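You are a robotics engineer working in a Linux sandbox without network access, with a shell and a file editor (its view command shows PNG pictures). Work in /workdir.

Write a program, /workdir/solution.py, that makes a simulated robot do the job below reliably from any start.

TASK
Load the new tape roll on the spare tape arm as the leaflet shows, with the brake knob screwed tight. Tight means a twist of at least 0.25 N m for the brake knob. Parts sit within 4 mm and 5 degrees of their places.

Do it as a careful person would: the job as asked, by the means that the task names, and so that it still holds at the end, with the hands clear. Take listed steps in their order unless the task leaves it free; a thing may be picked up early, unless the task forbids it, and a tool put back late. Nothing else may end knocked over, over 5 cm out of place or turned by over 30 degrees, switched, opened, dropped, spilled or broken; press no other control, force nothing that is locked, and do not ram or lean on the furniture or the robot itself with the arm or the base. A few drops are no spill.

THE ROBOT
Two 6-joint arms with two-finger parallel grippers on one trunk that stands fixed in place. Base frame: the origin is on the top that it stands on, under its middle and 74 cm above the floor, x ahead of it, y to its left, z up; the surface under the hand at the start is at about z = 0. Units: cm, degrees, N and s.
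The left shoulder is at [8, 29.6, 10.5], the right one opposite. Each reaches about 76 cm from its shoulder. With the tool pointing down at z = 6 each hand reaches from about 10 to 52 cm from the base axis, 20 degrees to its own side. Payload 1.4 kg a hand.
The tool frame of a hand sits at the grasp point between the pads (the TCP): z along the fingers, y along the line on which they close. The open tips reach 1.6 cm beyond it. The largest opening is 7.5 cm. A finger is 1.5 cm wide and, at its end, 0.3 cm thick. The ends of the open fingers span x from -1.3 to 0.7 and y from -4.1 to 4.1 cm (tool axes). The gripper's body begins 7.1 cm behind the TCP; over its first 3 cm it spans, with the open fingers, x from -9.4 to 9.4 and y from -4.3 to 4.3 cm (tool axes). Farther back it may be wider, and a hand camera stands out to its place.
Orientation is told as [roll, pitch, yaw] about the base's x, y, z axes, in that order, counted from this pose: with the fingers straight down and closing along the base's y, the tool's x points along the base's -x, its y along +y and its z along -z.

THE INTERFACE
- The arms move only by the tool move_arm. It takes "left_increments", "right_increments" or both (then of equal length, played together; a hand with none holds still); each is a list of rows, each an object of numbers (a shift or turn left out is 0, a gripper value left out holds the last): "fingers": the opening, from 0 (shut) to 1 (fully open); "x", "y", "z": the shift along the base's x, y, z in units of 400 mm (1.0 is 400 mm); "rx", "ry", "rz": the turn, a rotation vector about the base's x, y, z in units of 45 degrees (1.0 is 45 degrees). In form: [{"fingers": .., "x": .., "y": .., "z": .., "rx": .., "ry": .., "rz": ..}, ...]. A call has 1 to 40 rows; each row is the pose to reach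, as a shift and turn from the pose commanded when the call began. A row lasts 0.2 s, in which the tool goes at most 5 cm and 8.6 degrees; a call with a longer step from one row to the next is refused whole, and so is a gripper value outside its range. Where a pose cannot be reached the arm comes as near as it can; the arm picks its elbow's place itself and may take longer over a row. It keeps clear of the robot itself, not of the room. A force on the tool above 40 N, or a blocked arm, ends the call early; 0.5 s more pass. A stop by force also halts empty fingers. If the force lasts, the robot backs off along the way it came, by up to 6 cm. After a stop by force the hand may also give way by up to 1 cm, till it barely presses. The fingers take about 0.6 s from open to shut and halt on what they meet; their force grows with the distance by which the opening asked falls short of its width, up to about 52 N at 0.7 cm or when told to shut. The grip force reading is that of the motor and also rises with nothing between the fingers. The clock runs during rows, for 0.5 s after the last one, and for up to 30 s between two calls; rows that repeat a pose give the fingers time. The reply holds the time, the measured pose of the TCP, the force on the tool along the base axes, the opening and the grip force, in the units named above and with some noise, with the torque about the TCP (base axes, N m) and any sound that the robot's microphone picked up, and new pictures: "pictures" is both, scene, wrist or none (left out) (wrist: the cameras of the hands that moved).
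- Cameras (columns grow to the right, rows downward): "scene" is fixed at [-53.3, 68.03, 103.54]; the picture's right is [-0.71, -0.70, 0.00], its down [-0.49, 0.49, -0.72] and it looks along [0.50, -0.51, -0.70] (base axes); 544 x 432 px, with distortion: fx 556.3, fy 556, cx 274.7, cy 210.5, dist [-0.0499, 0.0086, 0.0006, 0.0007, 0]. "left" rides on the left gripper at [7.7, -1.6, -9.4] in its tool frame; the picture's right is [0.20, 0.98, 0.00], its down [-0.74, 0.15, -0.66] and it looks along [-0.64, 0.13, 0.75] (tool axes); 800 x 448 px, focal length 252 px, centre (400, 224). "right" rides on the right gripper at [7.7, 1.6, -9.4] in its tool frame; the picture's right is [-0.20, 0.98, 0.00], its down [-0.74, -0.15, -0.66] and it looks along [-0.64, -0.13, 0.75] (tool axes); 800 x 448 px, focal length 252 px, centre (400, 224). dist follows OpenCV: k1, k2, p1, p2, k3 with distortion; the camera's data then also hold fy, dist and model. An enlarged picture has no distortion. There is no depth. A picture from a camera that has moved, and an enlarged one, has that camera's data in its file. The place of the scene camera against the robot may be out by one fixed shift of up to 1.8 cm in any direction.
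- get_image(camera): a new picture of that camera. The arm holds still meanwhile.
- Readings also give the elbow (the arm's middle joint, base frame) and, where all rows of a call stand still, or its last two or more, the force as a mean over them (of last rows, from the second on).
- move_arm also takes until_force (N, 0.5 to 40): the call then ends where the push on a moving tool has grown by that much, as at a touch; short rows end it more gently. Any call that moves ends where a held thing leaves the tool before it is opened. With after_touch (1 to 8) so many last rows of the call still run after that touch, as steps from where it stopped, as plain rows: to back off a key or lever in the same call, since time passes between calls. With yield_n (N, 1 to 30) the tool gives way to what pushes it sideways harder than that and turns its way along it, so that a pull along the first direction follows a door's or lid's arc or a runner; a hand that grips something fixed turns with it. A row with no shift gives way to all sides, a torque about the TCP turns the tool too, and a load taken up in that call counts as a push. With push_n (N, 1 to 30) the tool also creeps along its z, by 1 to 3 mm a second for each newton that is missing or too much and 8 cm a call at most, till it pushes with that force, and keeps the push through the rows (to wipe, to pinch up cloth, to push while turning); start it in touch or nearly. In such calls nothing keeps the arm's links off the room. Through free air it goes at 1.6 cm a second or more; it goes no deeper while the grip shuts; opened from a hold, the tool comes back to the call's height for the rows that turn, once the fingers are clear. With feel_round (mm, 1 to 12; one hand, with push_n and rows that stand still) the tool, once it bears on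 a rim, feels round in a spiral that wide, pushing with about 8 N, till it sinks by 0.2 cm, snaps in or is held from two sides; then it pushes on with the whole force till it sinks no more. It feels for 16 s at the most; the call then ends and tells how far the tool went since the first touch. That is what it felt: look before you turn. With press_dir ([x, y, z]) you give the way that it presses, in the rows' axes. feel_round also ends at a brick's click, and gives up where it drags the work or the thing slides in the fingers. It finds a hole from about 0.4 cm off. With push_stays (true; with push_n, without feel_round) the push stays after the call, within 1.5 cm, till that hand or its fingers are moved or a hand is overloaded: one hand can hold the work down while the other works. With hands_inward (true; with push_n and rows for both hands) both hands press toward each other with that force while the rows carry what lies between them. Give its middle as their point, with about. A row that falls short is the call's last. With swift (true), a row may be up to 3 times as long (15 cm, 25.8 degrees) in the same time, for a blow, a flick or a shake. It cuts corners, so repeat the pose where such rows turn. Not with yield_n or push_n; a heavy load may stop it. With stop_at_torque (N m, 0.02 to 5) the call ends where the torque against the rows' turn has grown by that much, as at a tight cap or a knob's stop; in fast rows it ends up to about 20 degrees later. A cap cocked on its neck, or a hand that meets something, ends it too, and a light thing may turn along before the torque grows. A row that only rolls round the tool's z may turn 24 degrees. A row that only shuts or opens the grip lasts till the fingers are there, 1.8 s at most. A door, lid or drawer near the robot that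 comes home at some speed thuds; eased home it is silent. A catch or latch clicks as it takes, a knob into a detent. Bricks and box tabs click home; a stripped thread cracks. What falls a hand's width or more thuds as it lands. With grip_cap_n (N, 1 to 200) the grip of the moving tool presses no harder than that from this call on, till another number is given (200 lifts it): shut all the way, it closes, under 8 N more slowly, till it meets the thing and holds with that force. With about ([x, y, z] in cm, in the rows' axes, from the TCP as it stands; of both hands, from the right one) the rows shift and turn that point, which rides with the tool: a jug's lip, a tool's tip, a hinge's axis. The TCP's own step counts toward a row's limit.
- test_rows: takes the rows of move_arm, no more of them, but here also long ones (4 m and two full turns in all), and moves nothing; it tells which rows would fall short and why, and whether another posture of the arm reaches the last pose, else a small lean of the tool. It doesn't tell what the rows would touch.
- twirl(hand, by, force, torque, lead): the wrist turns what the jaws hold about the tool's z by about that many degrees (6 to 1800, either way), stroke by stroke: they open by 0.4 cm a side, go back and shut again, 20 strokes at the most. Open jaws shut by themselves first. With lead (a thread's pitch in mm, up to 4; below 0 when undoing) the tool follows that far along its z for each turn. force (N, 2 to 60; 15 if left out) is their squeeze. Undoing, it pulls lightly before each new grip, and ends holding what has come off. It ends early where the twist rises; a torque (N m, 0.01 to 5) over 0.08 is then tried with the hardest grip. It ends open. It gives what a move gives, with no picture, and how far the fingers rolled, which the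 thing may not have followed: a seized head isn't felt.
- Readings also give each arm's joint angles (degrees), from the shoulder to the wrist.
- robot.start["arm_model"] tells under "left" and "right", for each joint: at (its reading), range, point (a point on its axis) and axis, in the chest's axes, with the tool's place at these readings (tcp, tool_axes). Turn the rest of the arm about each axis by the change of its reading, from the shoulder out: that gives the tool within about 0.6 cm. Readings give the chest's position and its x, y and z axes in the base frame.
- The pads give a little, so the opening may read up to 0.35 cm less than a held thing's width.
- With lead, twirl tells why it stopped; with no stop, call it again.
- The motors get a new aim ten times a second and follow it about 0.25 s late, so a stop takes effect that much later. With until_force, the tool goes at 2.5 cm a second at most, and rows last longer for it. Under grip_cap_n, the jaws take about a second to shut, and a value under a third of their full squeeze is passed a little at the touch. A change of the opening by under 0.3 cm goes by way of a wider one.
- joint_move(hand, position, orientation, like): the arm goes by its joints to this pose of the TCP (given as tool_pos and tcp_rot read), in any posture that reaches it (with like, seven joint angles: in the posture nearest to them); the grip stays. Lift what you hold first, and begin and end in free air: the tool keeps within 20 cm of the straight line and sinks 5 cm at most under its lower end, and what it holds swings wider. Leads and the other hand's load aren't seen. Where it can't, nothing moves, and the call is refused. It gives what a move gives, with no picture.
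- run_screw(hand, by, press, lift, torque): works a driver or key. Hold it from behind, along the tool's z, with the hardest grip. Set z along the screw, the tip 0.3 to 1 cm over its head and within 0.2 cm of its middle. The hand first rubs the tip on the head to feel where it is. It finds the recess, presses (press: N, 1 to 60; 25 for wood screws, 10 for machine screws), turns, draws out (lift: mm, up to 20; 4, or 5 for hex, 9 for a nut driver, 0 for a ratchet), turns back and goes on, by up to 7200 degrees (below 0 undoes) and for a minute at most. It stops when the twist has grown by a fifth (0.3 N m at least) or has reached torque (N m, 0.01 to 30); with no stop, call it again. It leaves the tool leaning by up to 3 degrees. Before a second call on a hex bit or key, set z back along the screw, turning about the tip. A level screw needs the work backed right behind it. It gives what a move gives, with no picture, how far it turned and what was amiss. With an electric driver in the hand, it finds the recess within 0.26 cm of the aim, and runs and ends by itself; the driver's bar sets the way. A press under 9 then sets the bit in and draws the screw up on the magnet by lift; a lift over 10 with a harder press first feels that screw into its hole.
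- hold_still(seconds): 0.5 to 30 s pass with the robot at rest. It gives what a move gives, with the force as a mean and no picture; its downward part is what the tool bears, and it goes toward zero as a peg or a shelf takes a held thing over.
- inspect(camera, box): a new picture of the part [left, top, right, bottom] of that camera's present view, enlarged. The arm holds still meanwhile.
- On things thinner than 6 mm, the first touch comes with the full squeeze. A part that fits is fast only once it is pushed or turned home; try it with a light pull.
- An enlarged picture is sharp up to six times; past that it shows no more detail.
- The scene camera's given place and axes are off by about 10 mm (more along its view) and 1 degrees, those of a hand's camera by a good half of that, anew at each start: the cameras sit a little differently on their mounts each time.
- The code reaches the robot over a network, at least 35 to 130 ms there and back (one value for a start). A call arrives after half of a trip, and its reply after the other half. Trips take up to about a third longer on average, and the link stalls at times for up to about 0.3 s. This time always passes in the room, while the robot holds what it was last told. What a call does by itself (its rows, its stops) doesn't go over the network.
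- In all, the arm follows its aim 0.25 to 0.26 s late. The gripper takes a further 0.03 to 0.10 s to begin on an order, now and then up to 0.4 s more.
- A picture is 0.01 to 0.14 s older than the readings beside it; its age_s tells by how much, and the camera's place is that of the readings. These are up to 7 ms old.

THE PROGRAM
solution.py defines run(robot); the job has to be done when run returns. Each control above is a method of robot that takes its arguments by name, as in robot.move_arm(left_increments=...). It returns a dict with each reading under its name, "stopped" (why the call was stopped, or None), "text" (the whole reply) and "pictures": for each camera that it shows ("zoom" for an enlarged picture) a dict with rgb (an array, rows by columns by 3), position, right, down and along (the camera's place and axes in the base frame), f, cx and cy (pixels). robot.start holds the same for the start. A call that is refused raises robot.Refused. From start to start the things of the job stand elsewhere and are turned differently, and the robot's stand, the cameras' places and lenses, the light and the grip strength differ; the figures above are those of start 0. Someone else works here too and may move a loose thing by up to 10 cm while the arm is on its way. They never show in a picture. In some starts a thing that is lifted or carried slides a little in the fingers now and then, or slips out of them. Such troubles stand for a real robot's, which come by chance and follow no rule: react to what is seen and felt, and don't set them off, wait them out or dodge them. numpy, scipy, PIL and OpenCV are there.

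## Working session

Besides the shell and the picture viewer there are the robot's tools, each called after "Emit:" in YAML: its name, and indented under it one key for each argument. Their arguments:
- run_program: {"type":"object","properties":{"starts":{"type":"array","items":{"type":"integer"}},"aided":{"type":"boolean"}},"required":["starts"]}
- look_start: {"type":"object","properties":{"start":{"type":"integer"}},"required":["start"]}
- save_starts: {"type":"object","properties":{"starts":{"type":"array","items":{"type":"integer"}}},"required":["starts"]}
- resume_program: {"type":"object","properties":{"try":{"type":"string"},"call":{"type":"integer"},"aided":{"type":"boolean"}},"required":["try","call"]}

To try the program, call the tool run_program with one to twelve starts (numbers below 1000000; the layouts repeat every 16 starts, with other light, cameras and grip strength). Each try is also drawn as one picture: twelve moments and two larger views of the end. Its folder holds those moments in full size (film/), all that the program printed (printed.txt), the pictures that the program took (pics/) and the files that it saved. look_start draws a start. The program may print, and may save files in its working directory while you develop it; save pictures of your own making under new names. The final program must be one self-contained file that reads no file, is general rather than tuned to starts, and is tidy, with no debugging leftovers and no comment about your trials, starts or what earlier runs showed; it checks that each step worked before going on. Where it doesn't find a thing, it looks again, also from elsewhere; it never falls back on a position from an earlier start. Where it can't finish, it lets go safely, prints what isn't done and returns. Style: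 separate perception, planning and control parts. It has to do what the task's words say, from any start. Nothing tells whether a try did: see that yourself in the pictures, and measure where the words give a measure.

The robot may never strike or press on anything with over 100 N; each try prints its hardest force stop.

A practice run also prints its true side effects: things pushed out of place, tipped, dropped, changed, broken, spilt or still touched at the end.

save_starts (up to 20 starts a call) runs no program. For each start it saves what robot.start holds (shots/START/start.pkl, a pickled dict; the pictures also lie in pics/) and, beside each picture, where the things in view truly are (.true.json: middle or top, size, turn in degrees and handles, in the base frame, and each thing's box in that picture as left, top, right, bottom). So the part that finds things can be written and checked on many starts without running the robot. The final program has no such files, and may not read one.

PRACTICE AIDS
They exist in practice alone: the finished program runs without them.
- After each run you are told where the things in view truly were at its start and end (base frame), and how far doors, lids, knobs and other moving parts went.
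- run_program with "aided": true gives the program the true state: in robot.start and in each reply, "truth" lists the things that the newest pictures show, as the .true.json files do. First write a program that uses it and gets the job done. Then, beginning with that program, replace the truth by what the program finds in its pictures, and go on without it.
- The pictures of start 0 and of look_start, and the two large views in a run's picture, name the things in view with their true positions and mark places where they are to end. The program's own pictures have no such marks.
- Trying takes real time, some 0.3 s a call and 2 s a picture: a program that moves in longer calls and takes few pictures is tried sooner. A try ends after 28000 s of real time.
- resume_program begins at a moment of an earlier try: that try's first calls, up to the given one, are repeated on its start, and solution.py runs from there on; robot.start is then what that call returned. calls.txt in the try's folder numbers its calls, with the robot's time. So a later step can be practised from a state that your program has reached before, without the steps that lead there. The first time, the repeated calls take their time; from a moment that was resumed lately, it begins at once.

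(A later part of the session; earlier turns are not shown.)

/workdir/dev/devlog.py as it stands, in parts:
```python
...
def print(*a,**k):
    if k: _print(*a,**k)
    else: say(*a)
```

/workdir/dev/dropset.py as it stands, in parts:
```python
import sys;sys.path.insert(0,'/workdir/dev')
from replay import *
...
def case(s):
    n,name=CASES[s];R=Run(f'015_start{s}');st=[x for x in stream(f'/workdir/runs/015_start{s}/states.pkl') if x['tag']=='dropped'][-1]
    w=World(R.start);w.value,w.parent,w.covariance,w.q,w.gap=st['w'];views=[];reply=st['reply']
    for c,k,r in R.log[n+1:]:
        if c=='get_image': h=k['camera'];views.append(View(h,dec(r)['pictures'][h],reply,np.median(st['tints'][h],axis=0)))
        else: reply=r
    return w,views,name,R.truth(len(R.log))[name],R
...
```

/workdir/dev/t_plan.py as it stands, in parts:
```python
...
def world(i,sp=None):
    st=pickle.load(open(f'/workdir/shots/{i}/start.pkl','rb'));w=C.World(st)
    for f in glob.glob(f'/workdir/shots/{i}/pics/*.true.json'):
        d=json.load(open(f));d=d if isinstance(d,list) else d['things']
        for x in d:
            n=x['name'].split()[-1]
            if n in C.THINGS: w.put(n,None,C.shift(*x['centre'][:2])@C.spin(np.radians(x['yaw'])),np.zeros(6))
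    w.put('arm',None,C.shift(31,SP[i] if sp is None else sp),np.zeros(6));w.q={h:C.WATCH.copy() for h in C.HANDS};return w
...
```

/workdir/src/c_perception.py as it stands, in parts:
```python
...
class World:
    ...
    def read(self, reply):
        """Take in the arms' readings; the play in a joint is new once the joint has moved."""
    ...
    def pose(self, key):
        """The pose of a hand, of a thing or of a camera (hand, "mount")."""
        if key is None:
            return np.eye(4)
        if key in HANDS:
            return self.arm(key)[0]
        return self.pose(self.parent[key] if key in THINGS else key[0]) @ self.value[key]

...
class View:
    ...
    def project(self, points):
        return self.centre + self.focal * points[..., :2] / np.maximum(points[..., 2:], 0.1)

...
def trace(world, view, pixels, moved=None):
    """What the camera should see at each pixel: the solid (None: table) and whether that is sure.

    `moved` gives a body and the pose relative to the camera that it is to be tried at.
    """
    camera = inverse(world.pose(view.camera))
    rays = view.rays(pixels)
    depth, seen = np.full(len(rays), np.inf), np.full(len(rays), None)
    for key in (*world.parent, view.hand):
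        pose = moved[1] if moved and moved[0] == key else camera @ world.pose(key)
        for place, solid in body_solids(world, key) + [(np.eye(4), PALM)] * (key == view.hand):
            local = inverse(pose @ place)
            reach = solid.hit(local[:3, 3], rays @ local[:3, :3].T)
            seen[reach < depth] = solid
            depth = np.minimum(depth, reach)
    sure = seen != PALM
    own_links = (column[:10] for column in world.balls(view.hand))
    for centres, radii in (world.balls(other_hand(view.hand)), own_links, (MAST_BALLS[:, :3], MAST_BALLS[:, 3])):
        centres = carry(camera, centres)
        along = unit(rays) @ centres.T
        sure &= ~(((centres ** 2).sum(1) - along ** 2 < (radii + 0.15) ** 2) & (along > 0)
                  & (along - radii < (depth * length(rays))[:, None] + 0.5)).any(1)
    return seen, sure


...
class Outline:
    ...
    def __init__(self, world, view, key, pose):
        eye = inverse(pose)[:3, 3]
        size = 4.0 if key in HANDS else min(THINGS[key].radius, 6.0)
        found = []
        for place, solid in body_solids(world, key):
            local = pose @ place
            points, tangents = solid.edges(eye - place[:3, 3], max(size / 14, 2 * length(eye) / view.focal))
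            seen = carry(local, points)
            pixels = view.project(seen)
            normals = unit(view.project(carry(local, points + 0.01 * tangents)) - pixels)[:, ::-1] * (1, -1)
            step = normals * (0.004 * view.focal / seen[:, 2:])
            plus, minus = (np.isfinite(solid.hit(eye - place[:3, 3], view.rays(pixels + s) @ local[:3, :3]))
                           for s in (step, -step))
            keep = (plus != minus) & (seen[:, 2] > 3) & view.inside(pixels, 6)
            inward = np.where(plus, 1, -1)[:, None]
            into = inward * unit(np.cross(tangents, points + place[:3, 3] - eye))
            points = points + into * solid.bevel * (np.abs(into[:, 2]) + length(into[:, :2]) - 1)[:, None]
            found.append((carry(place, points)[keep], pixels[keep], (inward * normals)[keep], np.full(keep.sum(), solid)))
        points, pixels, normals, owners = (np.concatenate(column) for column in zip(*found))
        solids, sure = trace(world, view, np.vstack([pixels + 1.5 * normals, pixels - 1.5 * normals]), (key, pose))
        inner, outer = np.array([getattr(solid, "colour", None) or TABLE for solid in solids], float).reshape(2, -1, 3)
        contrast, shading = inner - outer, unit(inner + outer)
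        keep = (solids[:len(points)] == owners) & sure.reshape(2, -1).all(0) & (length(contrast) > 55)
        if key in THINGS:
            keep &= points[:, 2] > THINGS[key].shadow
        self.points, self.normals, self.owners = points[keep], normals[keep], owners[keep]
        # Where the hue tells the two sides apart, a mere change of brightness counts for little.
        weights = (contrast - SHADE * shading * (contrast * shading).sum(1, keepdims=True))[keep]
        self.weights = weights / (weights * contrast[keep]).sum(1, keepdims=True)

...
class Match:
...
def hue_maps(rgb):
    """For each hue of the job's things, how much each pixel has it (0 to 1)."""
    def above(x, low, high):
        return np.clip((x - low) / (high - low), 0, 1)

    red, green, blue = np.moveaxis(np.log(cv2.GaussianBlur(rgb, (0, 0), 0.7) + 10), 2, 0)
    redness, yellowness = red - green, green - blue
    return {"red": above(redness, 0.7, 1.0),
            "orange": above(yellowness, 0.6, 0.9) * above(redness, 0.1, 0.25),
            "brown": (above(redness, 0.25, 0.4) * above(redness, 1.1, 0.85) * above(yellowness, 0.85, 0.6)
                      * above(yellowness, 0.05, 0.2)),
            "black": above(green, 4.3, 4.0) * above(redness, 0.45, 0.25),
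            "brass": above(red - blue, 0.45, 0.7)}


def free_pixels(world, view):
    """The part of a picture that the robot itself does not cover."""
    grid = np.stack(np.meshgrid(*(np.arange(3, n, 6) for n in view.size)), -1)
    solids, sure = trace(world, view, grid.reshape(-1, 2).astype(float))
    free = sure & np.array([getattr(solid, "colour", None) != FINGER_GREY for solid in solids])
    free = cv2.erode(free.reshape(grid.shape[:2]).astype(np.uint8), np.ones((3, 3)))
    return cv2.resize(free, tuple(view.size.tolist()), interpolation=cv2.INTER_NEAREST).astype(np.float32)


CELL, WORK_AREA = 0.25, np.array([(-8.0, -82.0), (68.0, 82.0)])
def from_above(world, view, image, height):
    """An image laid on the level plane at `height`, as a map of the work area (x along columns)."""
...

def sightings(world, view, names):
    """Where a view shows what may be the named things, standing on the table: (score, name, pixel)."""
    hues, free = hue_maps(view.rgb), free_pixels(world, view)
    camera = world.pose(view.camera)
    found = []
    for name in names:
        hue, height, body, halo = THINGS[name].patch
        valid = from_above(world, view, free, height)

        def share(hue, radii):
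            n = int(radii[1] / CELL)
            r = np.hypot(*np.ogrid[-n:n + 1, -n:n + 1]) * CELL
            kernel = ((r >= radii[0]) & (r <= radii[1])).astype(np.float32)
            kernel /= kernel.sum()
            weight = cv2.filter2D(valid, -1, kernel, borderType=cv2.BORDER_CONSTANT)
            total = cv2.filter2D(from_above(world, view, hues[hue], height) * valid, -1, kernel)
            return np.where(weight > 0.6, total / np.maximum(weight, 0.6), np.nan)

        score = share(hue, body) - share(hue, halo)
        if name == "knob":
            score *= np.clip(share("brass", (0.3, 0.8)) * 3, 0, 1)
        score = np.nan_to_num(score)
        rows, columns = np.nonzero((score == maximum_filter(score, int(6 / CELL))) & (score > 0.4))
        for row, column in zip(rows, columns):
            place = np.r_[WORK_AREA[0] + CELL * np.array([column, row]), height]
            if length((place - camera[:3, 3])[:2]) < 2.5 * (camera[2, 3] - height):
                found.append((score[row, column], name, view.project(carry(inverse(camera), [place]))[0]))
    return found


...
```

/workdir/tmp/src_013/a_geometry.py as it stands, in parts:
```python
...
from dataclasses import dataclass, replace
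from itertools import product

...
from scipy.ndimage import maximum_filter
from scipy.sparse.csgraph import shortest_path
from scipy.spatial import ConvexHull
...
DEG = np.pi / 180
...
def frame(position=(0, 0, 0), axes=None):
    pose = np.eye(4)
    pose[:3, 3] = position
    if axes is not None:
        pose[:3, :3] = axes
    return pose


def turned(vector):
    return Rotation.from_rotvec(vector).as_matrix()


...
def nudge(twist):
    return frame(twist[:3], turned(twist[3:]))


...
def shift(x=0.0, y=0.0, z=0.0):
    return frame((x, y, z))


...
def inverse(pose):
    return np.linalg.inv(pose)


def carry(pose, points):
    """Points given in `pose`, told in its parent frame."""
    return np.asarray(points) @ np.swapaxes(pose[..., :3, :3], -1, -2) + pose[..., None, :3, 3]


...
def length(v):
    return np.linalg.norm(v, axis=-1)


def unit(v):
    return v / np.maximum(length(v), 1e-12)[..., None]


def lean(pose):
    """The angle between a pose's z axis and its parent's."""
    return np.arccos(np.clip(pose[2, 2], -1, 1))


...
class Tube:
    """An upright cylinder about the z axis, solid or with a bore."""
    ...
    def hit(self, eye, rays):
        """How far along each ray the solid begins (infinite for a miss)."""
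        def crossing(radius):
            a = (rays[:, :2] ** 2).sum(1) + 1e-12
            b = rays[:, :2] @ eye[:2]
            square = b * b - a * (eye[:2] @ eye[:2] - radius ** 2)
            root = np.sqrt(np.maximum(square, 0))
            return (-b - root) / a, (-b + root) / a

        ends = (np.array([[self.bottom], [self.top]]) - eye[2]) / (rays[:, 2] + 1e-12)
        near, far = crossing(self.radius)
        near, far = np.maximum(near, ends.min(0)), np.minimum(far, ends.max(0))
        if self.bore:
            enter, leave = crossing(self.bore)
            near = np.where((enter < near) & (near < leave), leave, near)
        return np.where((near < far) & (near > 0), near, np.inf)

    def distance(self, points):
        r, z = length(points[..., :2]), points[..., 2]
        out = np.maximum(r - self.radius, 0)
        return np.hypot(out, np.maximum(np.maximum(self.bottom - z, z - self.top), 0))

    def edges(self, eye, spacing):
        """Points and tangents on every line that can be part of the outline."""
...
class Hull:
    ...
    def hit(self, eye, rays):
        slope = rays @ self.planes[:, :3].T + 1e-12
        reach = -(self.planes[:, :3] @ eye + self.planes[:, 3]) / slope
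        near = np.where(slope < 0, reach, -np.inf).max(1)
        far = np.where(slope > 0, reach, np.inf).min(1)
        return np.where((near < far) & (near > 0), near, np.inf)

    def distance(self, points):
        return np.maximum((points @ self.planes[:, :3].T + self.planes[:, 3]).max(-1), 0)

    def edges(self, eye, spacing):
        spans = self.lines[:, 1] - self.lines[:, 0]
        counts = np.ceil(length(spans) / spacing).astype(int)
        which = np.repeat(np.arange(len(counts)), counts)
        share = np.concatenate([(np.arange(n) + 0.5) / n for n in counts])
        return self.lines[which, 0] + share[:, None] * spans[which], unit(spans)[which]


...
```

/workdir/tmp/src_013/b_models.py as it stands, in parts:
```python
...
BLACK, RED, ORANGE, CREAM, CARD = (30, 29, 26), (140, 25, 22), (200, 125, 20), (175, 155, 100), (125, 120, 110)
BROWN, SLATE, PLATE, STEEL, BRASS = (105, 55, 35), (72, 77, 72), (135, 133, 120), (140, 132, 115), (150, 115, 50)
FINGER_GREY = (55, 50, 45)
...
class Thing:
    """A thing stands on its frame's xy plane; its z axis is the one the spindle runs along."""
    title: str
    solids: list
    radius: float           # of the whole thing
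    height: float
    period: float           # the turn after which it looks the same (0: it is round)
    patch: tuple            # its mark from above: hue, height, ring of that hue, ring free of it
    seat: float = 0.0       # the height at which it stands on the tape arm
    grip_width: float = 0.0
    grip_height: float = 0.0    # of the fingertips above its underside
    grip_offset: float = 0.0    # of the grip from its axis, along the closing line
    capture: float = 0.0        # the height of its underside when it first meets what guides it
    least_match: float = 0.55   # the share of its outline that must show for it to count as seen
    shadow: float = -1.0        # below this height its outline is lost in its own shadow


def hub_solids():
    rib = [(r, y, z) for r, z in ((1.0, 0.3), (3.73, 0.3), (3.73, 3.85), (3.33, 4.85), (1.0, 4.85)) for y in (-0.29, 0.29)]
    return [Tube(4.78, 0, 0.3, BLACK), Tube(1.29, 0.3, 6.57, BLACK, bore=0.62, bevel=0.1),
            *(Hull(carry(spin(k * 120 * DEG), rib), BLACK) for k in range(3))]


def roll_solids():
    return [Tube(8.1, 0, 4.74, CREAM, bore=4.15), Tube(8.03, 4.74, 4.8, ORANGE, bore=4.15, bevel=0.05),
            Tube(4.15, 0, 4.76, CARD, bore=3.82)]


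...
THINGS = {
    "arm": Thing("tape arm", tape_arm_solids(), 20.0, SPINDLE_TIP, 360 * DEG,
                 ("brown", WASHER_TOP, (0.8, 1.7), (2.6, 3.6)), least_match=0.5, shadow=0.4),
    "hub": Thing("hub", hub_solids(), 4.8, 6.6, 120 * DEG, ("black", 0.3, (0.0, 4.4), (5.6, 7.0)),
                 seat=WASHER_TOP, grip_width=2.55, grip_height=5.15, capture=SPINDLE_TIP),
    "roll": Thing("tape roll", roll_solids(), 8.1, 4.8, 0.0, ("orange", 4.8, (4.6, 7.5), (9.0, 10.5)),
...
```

View /workdir/tmp/a.png

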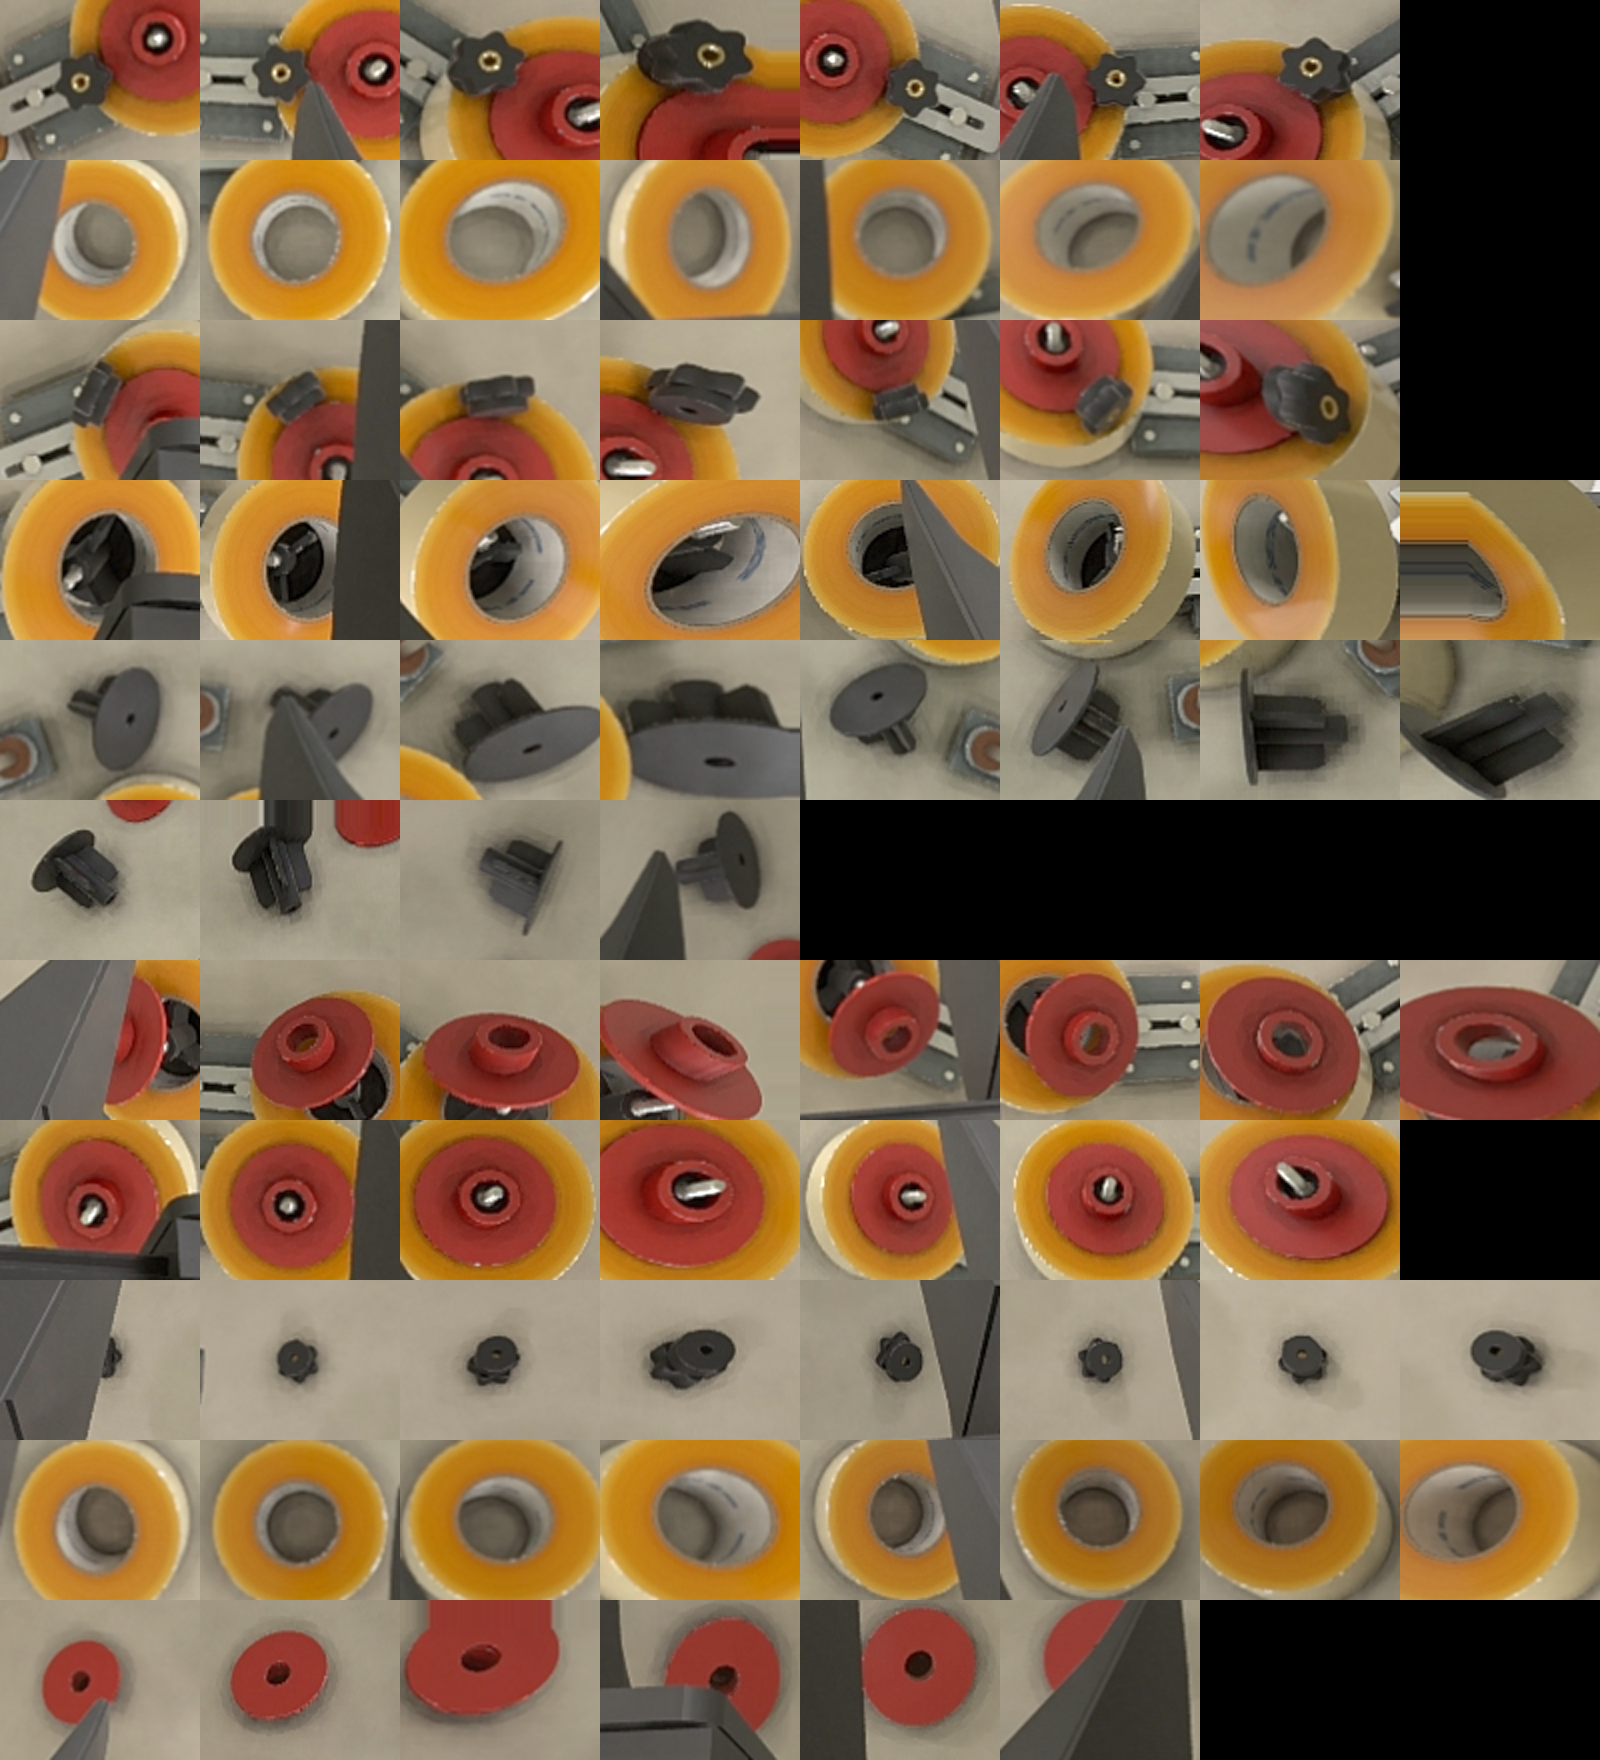

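```bash
cd /workdir && export OMP_NUM_THREADS=1 && cat > dev/edit.py <<'E'
def sub(p,*pairs):
    p='/workdir/src/'+p;s=open(p).read()
    for a,b in pairs:
        assert s.count(a)==1,(p,a,s.count(a))
        s=s.replace(a,b)
    open(p,'w').write(s)
def swap(p,start,end,new):
    p='/workdir/src/'+p;s=open(p).read()
    i=s.index(start);j=s.index(end,i) if end else len(s)
    open(p,'w').write(s[:i]+new+s[j:])
E
python - <<'E'
import sys;sys.path.insert(0,'/workdir/dev')
from edit import *
sub('a_geometry.py',
("b = rays[:, :2] @ eye[:2]\n            square = b * b - a * (eye[:2] @ eye[:2] - radius ** 2)",
 "b = rays[:, 0] * eye[..., 0] + rays[:, 1] * eye[..., 1]\n            square = b * b - a * (eye[..., 0] ** 2 + eye[..., 1] ** 2 - radius ** 2)"),
("a = (rays[:, :2] ** 2).sum(1) + 1e-12","a = rays[:, 0] ** 2 + rays[:, 1] ** 2 + 1e-12"),
("- eye[2]) / (rays[:, 2]","- eye[..., 2]) / (rays[:, 2]"),
("out = np.maximum(r - self.radius, 0)","out = np.maximum(np.maximum(r - self.radius, self.bore - r), 0)"),
('''        slope = rays @ self.planes[:, :3].T + 1e-12
        reach = -(self.planes[:, :3] @ eye + self.planes[:, 3]) / slope
        near = np.where(slope < 0, reach, -np.inf).max(1)
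        far = np.where(slope > 0, reach, np.inf).min(1)
''','''        slope = self.planes[:, :3] @ rays.T + 1e-12
        reach = -(self.planes[:, :3] @ np.atleast_2d(eye).T + self.planes[:, 3:]) / slope
        near = np.where(slope < 0, reach, -np.inf).max(0)
        far = np.where(slope > 0, reach, np.inf).min(0)
'''),
("from scipy.sparse","from scipy.optimize import minimize\nfrom scipy.sparse"),
)
sub('b_models.py',
('''    return [Tube(8.1, 0, 4.74, CREAM, bore=4.15), Tube(8.03, 4.74, 4.8, ORANGE, bore=4.15, bevel=0.05),
            Tube(4.15, 0, 4.76, CARD, bore=3.82)]''',
'''    return [Tube(8.1, 0.06, 4.74, CREAM, bore=4.15), Tube(4.15, 0.04, 4.76, CARD, bore=3.82),
            *(Tube(8.03, z, z + 0.06, ORANGE, bore=4.15, bevel=0.05) for z in (0, 4.74))]'''),
('''lost in its own shadow
''','''lost in its own shadow

    @cached_property
    def skeleton(self):
        """Points along all its edges."""
        return np.vstack([solid.edges(np.zeros(3), 0.7)[0] for solid in self.solids])

    def span(self, pose):
        """The heights of its lowest and highest points at a pose."""
        heights = carry(pose, self.skeleton)[:, 2]
        return heights.min(), heights.max()
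'''))
sub('a_geometry.py',("from itertools","from functools import cached_property\nfrom itertools"))
sub('c_perception.py',
("the solid (None: table) and whether that is sure.","the solid (None: table), whether that is sure, and its depth."),
("    return seen, sure\n","    return seen, sure, depth\n"),
("solids, sure = trace(world, view, np.vstack","solids, sure, _ = trace(world, view, np.vstack"),
("solids, sure = trace(world, view, grid","solids, sure, _ = trace(world, view, grid"),
('''            "brass": above''','''            "dark": above(green, 4.6, 4.25) * above(redness, 0.45, 0.25),
            "brass": above'''))
swap('c_perception.py','def sightings','def pin','''def ring_mean(image, valid, radii):
    """For each cell of a map, the mean of the valid cells in a ring round it, and the share that is valid."""
    n = int(radii[1] / CELL)
    r = np.hypot(*np.ogrid[-n:n + 1, -n:n + 1]) * CELL
    kernel = ((r >= radii[0]) & (r <= radii[1])).astype(np.float32)
    total, weight = (cv2.filter2D(layer, -1, kernel / kernel.sum(), borderType=cv2.BORDER_CONSTANT)
                     for layer in (image * valid, valid))
    return total / np.maximum(weight, 1e-3), weight


def peaks_of(score, least):
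    """(score, x, y) of a map's peaks, highest first."""
    rows, columns = np.nonzero((score == maximum_filter(score, int(6 / CELL))) & (score > least))
    return sorted(zip(score[rows, columns], *(WORK_AREA[0] + CELL * np.c_[columns, rows]).T), reverse=True)


def sightings(world, view, names):
    """Where a view shows what may be the named things, standing on the table: (score, name, pixel)."""
    hues, free = hue_maps(view.rgb), free_pixels(world, view)
    camera = world.pose(view.camera)
    found = []
    for name in names:
        hue, height, body, halo = THINGS[name].patch
        valid = from_above(world, view, free, height)

        def share(hue, radii):
            mean, weight = ring_mean(from_above(world, view, hues[hue], height), valid, radii)
            return np.where(weight > 0.6, mean, np.nan)

        score = share(hue, body) - share(hue, halo)
        if name == "knob":
            score *= np.clip(share("brass", (0.3, 0.8)) * 3, 0, 1)
        for peak, x, y in peaks_of(np.nan_to_num(score), 0.4):
            if length((x, y) - camera[:2, 3]) < 2.5 * (camera[2, 3] - height):
                found.append((peak, name, view.project(carry(inverse(camera), [(x, y, height)]))[0]))
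    return found


''')
open('/workdir/src/c_perception.py','a').write('''HUES = {BLACK: "dark", RED: "red", ORANGE: "orange", BRASS: "brass"}
LOOK_ALIKE = {"dark": (BLACK, SLATE, FINGER_GREY), "red": (RED,), "orange": (ORANGE,), "brass": ()}


class Clues:
    """What several views show of a part that may lie anywhere, any way up."""

    def __init__(self, world, views, name):
        self.world, self.thing = world, THINGS[name]
        self.size = np.hypot(self.thing.radius, self.thing.height / 2)
        self.levels = np.arange(1.5, 13, 2.5)
        colours = [solid.colour for solid in self.thing.solids]
        rays, maps = [], []
        for view in views:
            world.read(view.reply)
            camera, hues = world.pose(view.camera), hue_maps(view.rgb)
            pixels = np.stack(np.meshgrid(*(np.arange(0.5, n, 2) for n in view.size)), -1).reshape(-1, 2)
            solids, sure, depth = trace(world, view, pixels)
            behind = [getattr(solid, "colour", None) for solid in solids]
            gains = {hue: np.where([colour in alike for colour in behind], 0, 2 * hues[hue][::2, ::2].ravel() - 1)
                     for hue, alike in LOOK_ALIKE.items() if hue in map(HUES.get, colours)}
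            per_solid = np.array([gains.get(HUES.get(colour), 0 * sure) for colour in colours]).T
            directions = view.rays(pixels) @ camera[:3, :3].T
            rays.append(np.c_[np.tile(camera[:3, 3], (len(pixels), 1)), directions, depth, per_solid][sure])
            main = (next(iter(gains.values())) * sure).reshape(view.size[::-1] // 2).astype(np.float32)
            main = cv2.resize(main, tuple(view.size.tolist()))
            maps.append([from_above(world, view, np.dstack([np.maximum(main, 0), np.abs(main)]), z) for z in self.levels])
        self.rays, self.maps = np.vstack(rays), np.sum(maps, axis=0)

    def places(self):
        """Points at which the views agree on a blob of the part's hue and size, the likeliest first."""
        scores = []
        for hue, valid in self.maps.transpose(0, 3, 1, 2):
            (body, seen), (halo, _) = (ring_mean(hue / np.maximum(valid, 1e-3), valid, self.size * np.array(radii))
                                       for radii in ((0, 0.75), (1.2, 1.6)))
            scores.append((body - halo) * np.clip(seen - 1, 0, 1))
        level = np.argmax(scores, axis=0)
        return [np.r_[x, y, self.levels[level[round((y - WORK_AREA[0, 1]) / CELL), round((x - WORK_AREA[0, 0]) / CELL)]]]
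                for _, x, y in peaks_of(np.max(scores, axis=0), 0.2)]

    def support_gap(self, pose):
        """How far the part would float above what lies under it, or sink into the table."""
        points = carry(pose, self.thing.skeleton)
        gaps = [solid.distance(carry(inverse(self.world.pose(other)), points)).min()
                for other in self.world.parent if length((self.world.pose(other) - pose)[:2, 3]) < 30
                for solid in THINGS[other].solids]
        return abs(min([points[:, 2].min(), *gaps]))

    def poses(self, place):
        """The poses near a place that explain the hues best: one for each way up."""
        rays = self.rays[length(np.cross(place - self.rays[:, :3], unit(self.rays[:, 3:6]))) < self.size + 2]
        rays = rays[np.random.default_rng(0).permutation(len(rays))[:4000]]
        eyes, directions, depth, gains = rays[:, :3], rays[:, 3:6], rays[:, 6], rays[:, 7:]
        foot = shift(z=-self.thing.height / 2)
        total = np.maximum(gains.max(1), 0).sum() + 1

        def misfit(middle):
            local = inverse(middle @ foot)
            origins, along = carry(local, eyes), directions @ local[:3, :3].T
            reach = np.array([solid.hit(origins, along) for solid in self.thing.solids])
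            explained = gains[np.arange(len(gains)), reach.argmin(0)][reach.min(0) < depth + 0.5].sum()
            return 1 - explained / total

        def improve(middle, step):
            simplex = np.vstack([np.zeros(6), step * np.diag([1, 1, 1, 0.3, 0.3, 0.3])])
            best = minimize(lambda twist: misfit(middle @ nudge(twist)), np.zeros(6), method="Nelder-Mead",
                            options=dict(initial_simplex=simplex, maxfev=160))
            return middle @ nudge(best.x)

        starts = sorted((frame(place, axes) for axes in Rotation.random(150, random_state=0).as_matrix()), key=misfit)
        best = improve(min((improve(start, 1.0) for start in starts[:5]), key=misfit), 0.5)
        flips = [improve(best @ frame((0, 0, z), turned((np.pi, 0, 0))), 0.5) for z in (0, 0.4 - self.thing.height)]
        return [(misfit(middle), middle @ foot) for middle in (best, min(flips, key=misfit))]
''')
E
python build.py; cat > dev/t_fallen.py <<'E'
import sys,time;sys.path.insert(0,'/workdir/dev')
from dropset import *
np.set_printoptions(precision=2,suppress=True,linewidth=200)
for s in map(int,sys.argv[1:]):
    w,views,name,t,R=case(s);t0=time.time();c=Clues(w,views,name);P=c.places()
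    print(s,name,'truth',t['centre'],t['tilt'],'spindle',w.pose('arm')[:2,3],'places',[p.tolist() for p in P[:5]],round(time.time()-t0,1))
    for m,p in c.poses(P[0]): print('   ',round(m,3),carry(p,[(0,0,THINGS[name].height/2)])[0],round(lean(p)/DEG),'gap',round(c.support_gap(p),2),round(time.time()-t0,1),flush=True)
E
python dev/t_fallen.py 16 17 18 19 22 > tmp/o1.txt 2>&1 & python dev/t_fallen.py 23 25 26 28 30 31 > tmp/o2.txt 2>&1; wait; cat tmp/o1.txt tmp/o2.txt
```

```text
16 knob truth [28.2, 0.5, 9.5] 0 spindle [22.35 -0.3 ] places [[29.75, 0.0, 9.0], [8.5, 22.0, 1.5], [7.75, -20.5, 4.0], [3.0, -3.25, 1.5], [39.75, -4.25, 1.5]] 6.3
    0.691 [29.64  0.31  9.22] 6 gap 0.0 13.2
    0.712 [29.61  0.21  9.61] 164 gap 0.0 13.2
17 roll truth [32.2, -9.4, 4.4] 15 spindle [ 30.91 -19.89] places [[33.0, -7.75, 4.0]] 6.4
    0.158 [32.35 -9.41  3.97] 16 gap 0.57 8.5
    0.158 [32.35 -9.41  3.97] 164 gap 0.57 8.5
18 knob truth [29.5, 9.8, 10.7] 90 spindle [26.1  14.91] places [[30.0, 9.5, 9.0], [5.5, -21.75, 1.5], [4.5, -2.0, 1.5], [8.25, 20.5, 4.0], [8.25, -27.0, 1.5]] 6.3
    0.728 [29.74  9.63 10.22] 84 gap 0.0 11.8
    0.756 [29.99  9.61 10.14] 100 gap 0.0 11.8
19 roll truth [29.2, 10.1, 8.2] 32 spindle [30.93 10.24] places [[28.75, 10.5, 11.5]] 6.1
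    0.118 [29.28 10.34  7.9 ] 147 gap 0.0 8.2
    0.116 [29.28 10.33  7.91] 33 gap 0.0 8.2
22 hub truth [21.0, -1.0, 2.8] 119 spindle [30.52 -0.61] places [[19.5, -0.75, 1.5], [5.5, -25.25, 1.5], [6.0, 25.25, 1.5], [21.0, 14.75, 1.5], [-8.0, -20.0, 11.5]] 6.4
    0.193 [20.35 -1.64  1.94] 116 gap 1.65 9.3
    0.266 [19.18  0.58  1.77] 72 gap 3.78 9.3
23 hub truth [41.8, -43.0, 2.8] 119 spindle [ 32.55 -20.52] places [[44.25, -45.5, 1.5], [7.75, -26.0, 1.5], [7.75, 25.5, 1.5], [3.25, -1.0, 1.5], [-7.25, -26.75, 9.0]] 7.0
    0.088 [ 43.37 -43.69   2.62] 119 gap 0.1 9.5
    0.181 [ 45.58 -44.97   3.21] 37 gap 2.3 9.5
25 disc truth [34.0, -2.4, 11.5] 27 spindle [30.15  0.25] places [[32.5, -2.5, 9.0]] 5.5
    0.16 [33.34 -2.21 10.87] 32 gap 0.0 6.6
    0.207 [32.72 -1.62  9.52] 148 gap 0.0 6.6
26 disc truth [31.0, 10.0, 9.3] 0 spindle [31.61 10.49] places [[32.25, 10.25, 9.0]] 4.3
    0.027 [31.72 10.55  8.91] 1 gap 0.0 5.5
    0.05 [31.74 10.52  7.32] 179 gap 0.0 5.5
28 knob truth [45.8, -6.4, 1.2] 180 spindle [31.36 20.2 ] places [[46.0, -6.5, 1.5], [4.25, -1.75, 1.5], [8.25, 22.5, 1.5], [5.5, -21.75, 1.5], [9.0, 27.5, 1.5]] 6.7
    0.043 [46.27 -6.5   0.63] 177 gap 0.71 12.4
    0.199 [46.2  -6.58  0.31] 24 gap 1.53 12.4
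30 roll truth [33.2, 5.5, 2.4] 180 spindle [ 30.93 -14.6 ] places [[32.5, 5.25, 6.5]] 5.4
    0.643 [33.28  6.18  5.96] 82 gap 2.39 7.4
    0.069 [33.13  6.11  1.9 ] 179 gap 0.66 7.4
31 disc truth [32.7, -33.5, 1.0] 180 spindle [33.6  -0.22] places [[34.75, -32.5, 4.0], [58.75, 34.75, 6.5]] 5.9
    0.045 [ 34.91 -34.01   2.21] 5 gap 0.73 7.3
    0.05 [ 34.86 -33.86   0.62] 175 gap 0.57 7.3
```

```bash
cd /workdir && wc -l src/*.py && cat build.py && cat src/a_geometry.py
```

```text
  250 src/a_geometry.py
  116 src/b_models.py
  612 src/c_perception.py
  335 src/d_planning.py
  161 src/e_control.py
  112 src/f_looking.py
  267 src/g_handling.py
  124 src/h_job.py
 1977 total
import glob,sys,os
os.chdir('/workdir')
src=''.join(open(f).read() for f in sorted(glob.glob('src/*.py'))).rstrip()+'\n'
open('dev/core.py','w').write(src)
if len(sys.argv)>1:
    open('solution.py','w').write(src if sys.argv[1]=='final' else src+''.join('\n'+open(f'dev/{n}.py').read() for n in sys.argv[1:]))
"""Load a tape roll on the spare tape arm: hub, roll, keeper disc, then the brake knob, tight.

Lengths are in cm, joint angles in radians, poses are 4 x 4 matrices, and a twist is
(shift, rotation vector).  The file has five parts: geometry, models, perception, planning
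and control, followed by the job that ties them together.
"""
from contextlib import contextmanager
from copy import deepcopy
from dataclasses import dataclass, replace
from functools import cached_property
from itertools import product

import cv2
import numpy as np
from scipy.ndimage import maximum_filter
from scipy.optimize import minimize
from scipy.sparse.csgraph import shortest_path
from scipy.spatial import ConvexHull
from scipy.spatial.transform import Rotation

HANDS = ("left", "right")
DEG = np.pi / 180


class Setback(Exception):
    """A step did not work out; the job may look again and repeat it."""


# ======================================================================================
# Geometry
# ======================================================================================

def frame(position=(0, 0, 0), axes=None):
    pose = np.eye(4)
    pose[:3, 3] = position
    if axes is not None:
        pose[:3, :3] = axes
    return pose


def turned(vector):
    return Rotation.from_rotvec(vector).as_matrix()


def turn_of(axes):
    return Rotation.from_matrix(axes).as_rotvec()


def nudge(twist):
    return frame(twist[:3], turned(twist[3:]))


def twist_of(pose):
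    return np.r_[pose[:3, 3], turn_of(pose[:3, :3])]


def shift(x=0.0, y=0.0, z=0.0):
    return frame((x, y, z))


def spin(angle):
    return frame(axes=turned((0, 0, angle)))


def inverse(pose):
    return np.linalg.inv(pose)


def carry(pose, points):
    """Points given in `pose`, told in its parent frame."""
    return np.asarray(points) @ np.swapaxes(pose[..., :3, :3], -1, -2) + pose[..., None, :3, 3]


def skew(v):
    return np.array([[0, -v[2], v[1]], [v[2], 0, -v[0]], [-v[1], v[0], 0]])


def adjoint(pose):
    """Maps a twist given in `pose` to the same motion told in its parent frame."""
    axes = pose[:3, :3]
    return np.block([[axes, skew(pose[:3, 3]) @ axes], [np.zeros((3, 3)), axes]])


def length(v):
    return np.linalg.norm(v, axis=-1)


def unit(v):
    return v / np.maximum(length(v), 1e-12)[..., None]


def lean(pose):
    """The angle between a pose's z axis and its parent's."""
    return np.arccos(np.clip(pose[2, 2], -1, 1))


def heading(pose):
    return np.arctan2(pose[1, 0] - pose[0, 1], pose[0, 0] + pose[1, 1])


def unspun(pose):
    """A pose without its turn about its own z axis."""
    return pose @ spin(-heading(pose))


def wrap(angle, period=2 * np.pi):
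    return (angle + period / 2) % period - period / 2


def between(start, end, count):
    """`count` poses on the straight way from `start` (left out) to `end`."""
    swing = turn_of(end[:3, :3] @ start[:3, :3].T)
    return np.array([frame(start[:3, 3] + s * (end - start)[:3, 3], turned(s * swing) @ start[:3, :3])
                     for s in np.arange(1, count + 1) / count])


def ring(radius, z, count, start=0.0, end=2 * np.pi):
    a = start + (end - start) * (np.arange(count) + 0.5) / count
    return np.c_[radius * np.cos(a), radius * np.sin(a), np.full(count, z)]


class Tube:
    """An upright cylinder about the z axis, solid or with a bore."""

    def __init__(self, radius, bottom, top, colour=None, bore=0.0, bevel=0.0):
        self.radius, self.bottom, self.top, self.bore = radius, bottom, top, bore
        self.colour, self.bevel = colour, bevel

    def hit(self, eye, rays):
        """How far along each ray the solid begins (infinite for a miss)."""
        def crossing(radius):
            a = rays[:, 0] ** 2 + rays[:, 1] ** 2 + 1e-12
            b = rays[:, 0] * eye[..., 0] + rays[:, 1] * eye[..., 1]
            square = b * b - a * (eye[..., 0] ** 2 + eye[..., 1] ** 2 - radius ** 2)
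            root = np.sqrt(np.maximum(square, 0))
            return (-b - root) / a, (-b + root) / a

        ends = (np.array([[self.bottom], [self.top]]) - eye[..., 2]) / (rays[:, 2] + 1e-12)
        near, far = crossing(self.radius)
        near, far = np.maximum(near, ends.min(0)), np.minimum(far, ends.max(0))
        if self.bore:
            enter, leave = crossing(self.bore)
            near = np.where((enter < near) & (near < leave), leave, near)
        return np.where((near < far) & (near > 0), near, np.inf)

    def distance(self, points):
        r, z = length(points[..., :2]), points[..., 2]
        out = np.maximum(np.maximum(r - self.radius, self.bore - r), 0)
        return np.hypot(out, np.maximum(np.maximum(self.bottom - z, z - self.top), 0))

    def edges(self, eye, spacing):
        """Points and tangents on every line that can be part of the outline."""
        points, tangents = [], []
        for radius, z in product(filter(None, (self.radius, self.bore)), (self.bottom, self.top)):
            rim = ring(radius, z, max(16, int(2 * np.pi * radius / spacing)))
            points.append(rim)
            tangents.append(np.cross((0, 0, 1 / radius), rim))
        count = int((self.top - self.bottom) / spacing)
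        if count and length(eye[:2]) > self.radius:
            heights = self.bottom + (self.top - self.bottom) * (np.arange(count) + 0.5) / count
            for side in (1, -1):
                a = np.arctan2(eye[1], eye[0]) + side * np.arccos(self.radius / length(eye[:2]))
                points.append(np.outer(heights, (0, 0, 1)) + self.radius * np.array([np.cos(a), np.sin(a), 0]))
                tangents.append(np.tile((0.0, 0.0, 1.0), (count, 1)))
        return np.vstack(points), np.vstack(tangents)


class Hull:
    """The convex hull of some corner points."""

    def __init__(self, corners, colour=None, bevel=0.0):
        self.colour, self.bevel = colour, bevel
        corners = np.array(corners, float)
        hull = ConvexHull(corners)
        self.planes = np.unique(hull.equations.round(7), axis=0)
        self.lines = np.array([
            corners[np.intersect1d(hull.simplices[a], hull.simplices[b])]
            for a, beside in enumerate(hull.neighbors) for b in beside
            if a < b and hull.equations[a, :3] @ hull.equations[b, :3] < 0.9995])

    def hit(self, eye, rays):
        slope = self.planes[:, :3] @ rays.T + 1e-12
        reach = -(self.planes[:, :3] @ np.atleast_2d(eye).T + self.planes[:, 3:]) / slope
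        near = np.where(slope < 0, reach, -np.inf).max(0)
        far = np.where(slope > 0, reach, np.inf).min(0)
        return np.where((near < far) & (near > 0), near, np.inf)

    def distance(self, points):
        return np.maximum((points @ self.planes[:, :3].T + self.planes[:, 3]).max(-1), 0)

    def edges(self, eye, spacing):
        spans = self.lines[:, 1] - self.lines[:, 0]
        counts = np.ceil(length(spans) / spacing).astype(int)
        which = np.repeat(np.arange(len(counts)), counts)
        share = np.concatenate([(np.arange(n) + 0.5) / n for n in counts])
        return self.lines[which, 0] + share[:, None] * spans[which], unit(spans)[which]


def box(xs, ys, zs, colour=None, bevel=0.0):
    return Hull(list(product(xs, ys, zs)), colour, bevel)


def prism(outline, bottom, top, colour, bevel=0.0):
    return Hull([(x, y, z) for x, y, *_ in outline for z in (bottom, top)], colour, bevel)


class Chain:
    """The kinematics of one arm as its motors see it.  Works on stacks of postures too."""

    def __init__(self, start, hand):
        model, moving = start["arm_model"][hand], [0, 1, 3, 4, 5, 6]
        chest = frame(start["chest position"], Rotation.from_matrix(np.array(start["chest axes"]).T).as_matrix())
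        self.moving = moving
        self.zero = np.radians(model["at"])[moving]
        self.limits = np.radians(model["range"])[moving]
        self.points = carry(chest, np.array(model["point"])[moving])
        self.axes = unit(np.array(model["axis"])[moving] @ chest[:3, :3].T)
        self.tool = chest @ frame(model["tcp"], Rotation.from_matrix(np.array(model["tool_axes"]).T).as_matrix())
        self.screws = np.zeros((6, 4, 4))
        for screw, point, axis in zip(self.screws, self.points, self.axes):
            screw[:3, :3], screw[:3, 3] = skew(axis), np.cross(point, axis)

    def forward(self, q):
        """The tool's pose, and a point on each joint's axis and its direction."""
        angle = (np.asarray(q) - self.zero)[..., None, None]
        links = np.eye(4) + np.sin(angle) * self.screws + (1 - np.cos(angle)) * (self.screws @ self.screws)
        for k in range(1, 6):
            links[..., k, :, :] = links[..., k - 1, :, :] @ links[..., k, :, :]
        points = np.einsum("...kij,kj->...ki", links[..., :3, :3], self.points) + links[..., :3, 3]
        return links[..., 5, :, :] @ self.tool, points, np.einsum("...kij,kj->...ki", links[..., :3, :3], self.axes)

    def solve(self, poses, seed):
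        """Joint angles near `seed` for tool poses, and how far they stay inside the joint limits."""
        q = np.broadcast_to(seed, poses.shape[:-2] + (6,)).copy()
        lever = 15.0
        for _ in range(50):
            tool, points, axes = self.forward(q)
            swing = poses[..., :3, :3] @ np.swapaxes(tool[..., :3, :3], -1, -2)
            error = np.concatenate([(poses - tool)[..., :3, 3],
                                    lever * turn_of(swing.reshape(-1, 3, 3)).reshape(q.shape[:-1] + (3,))], -1)
            if np.abs(error).max() < 1e-3:
                break
            rates = np.concatenate([np.cross(axes, tool[..., None, :3, 3] - points), lever * axes], -1)
            step = np.linalg.solve(rates @ np.swapaxes(rates, -1, -2) + 0.3 * np.eye(6), rates @ error[..., None])[..., 0]
            q += step / np.maximum(1, np.abs(step).max(-1, keepdims=True) / 0.4)
            q[..., 2] = np.maximum(q[..., 2], 20 * DEG)
        margin = np.minimum(q - self.limits[:, 0], self.limits[:, 1] - q).min(-1)
        return q, np.where(np.abs(error).max(-1) < 0.02, margin, -np.inf)
```

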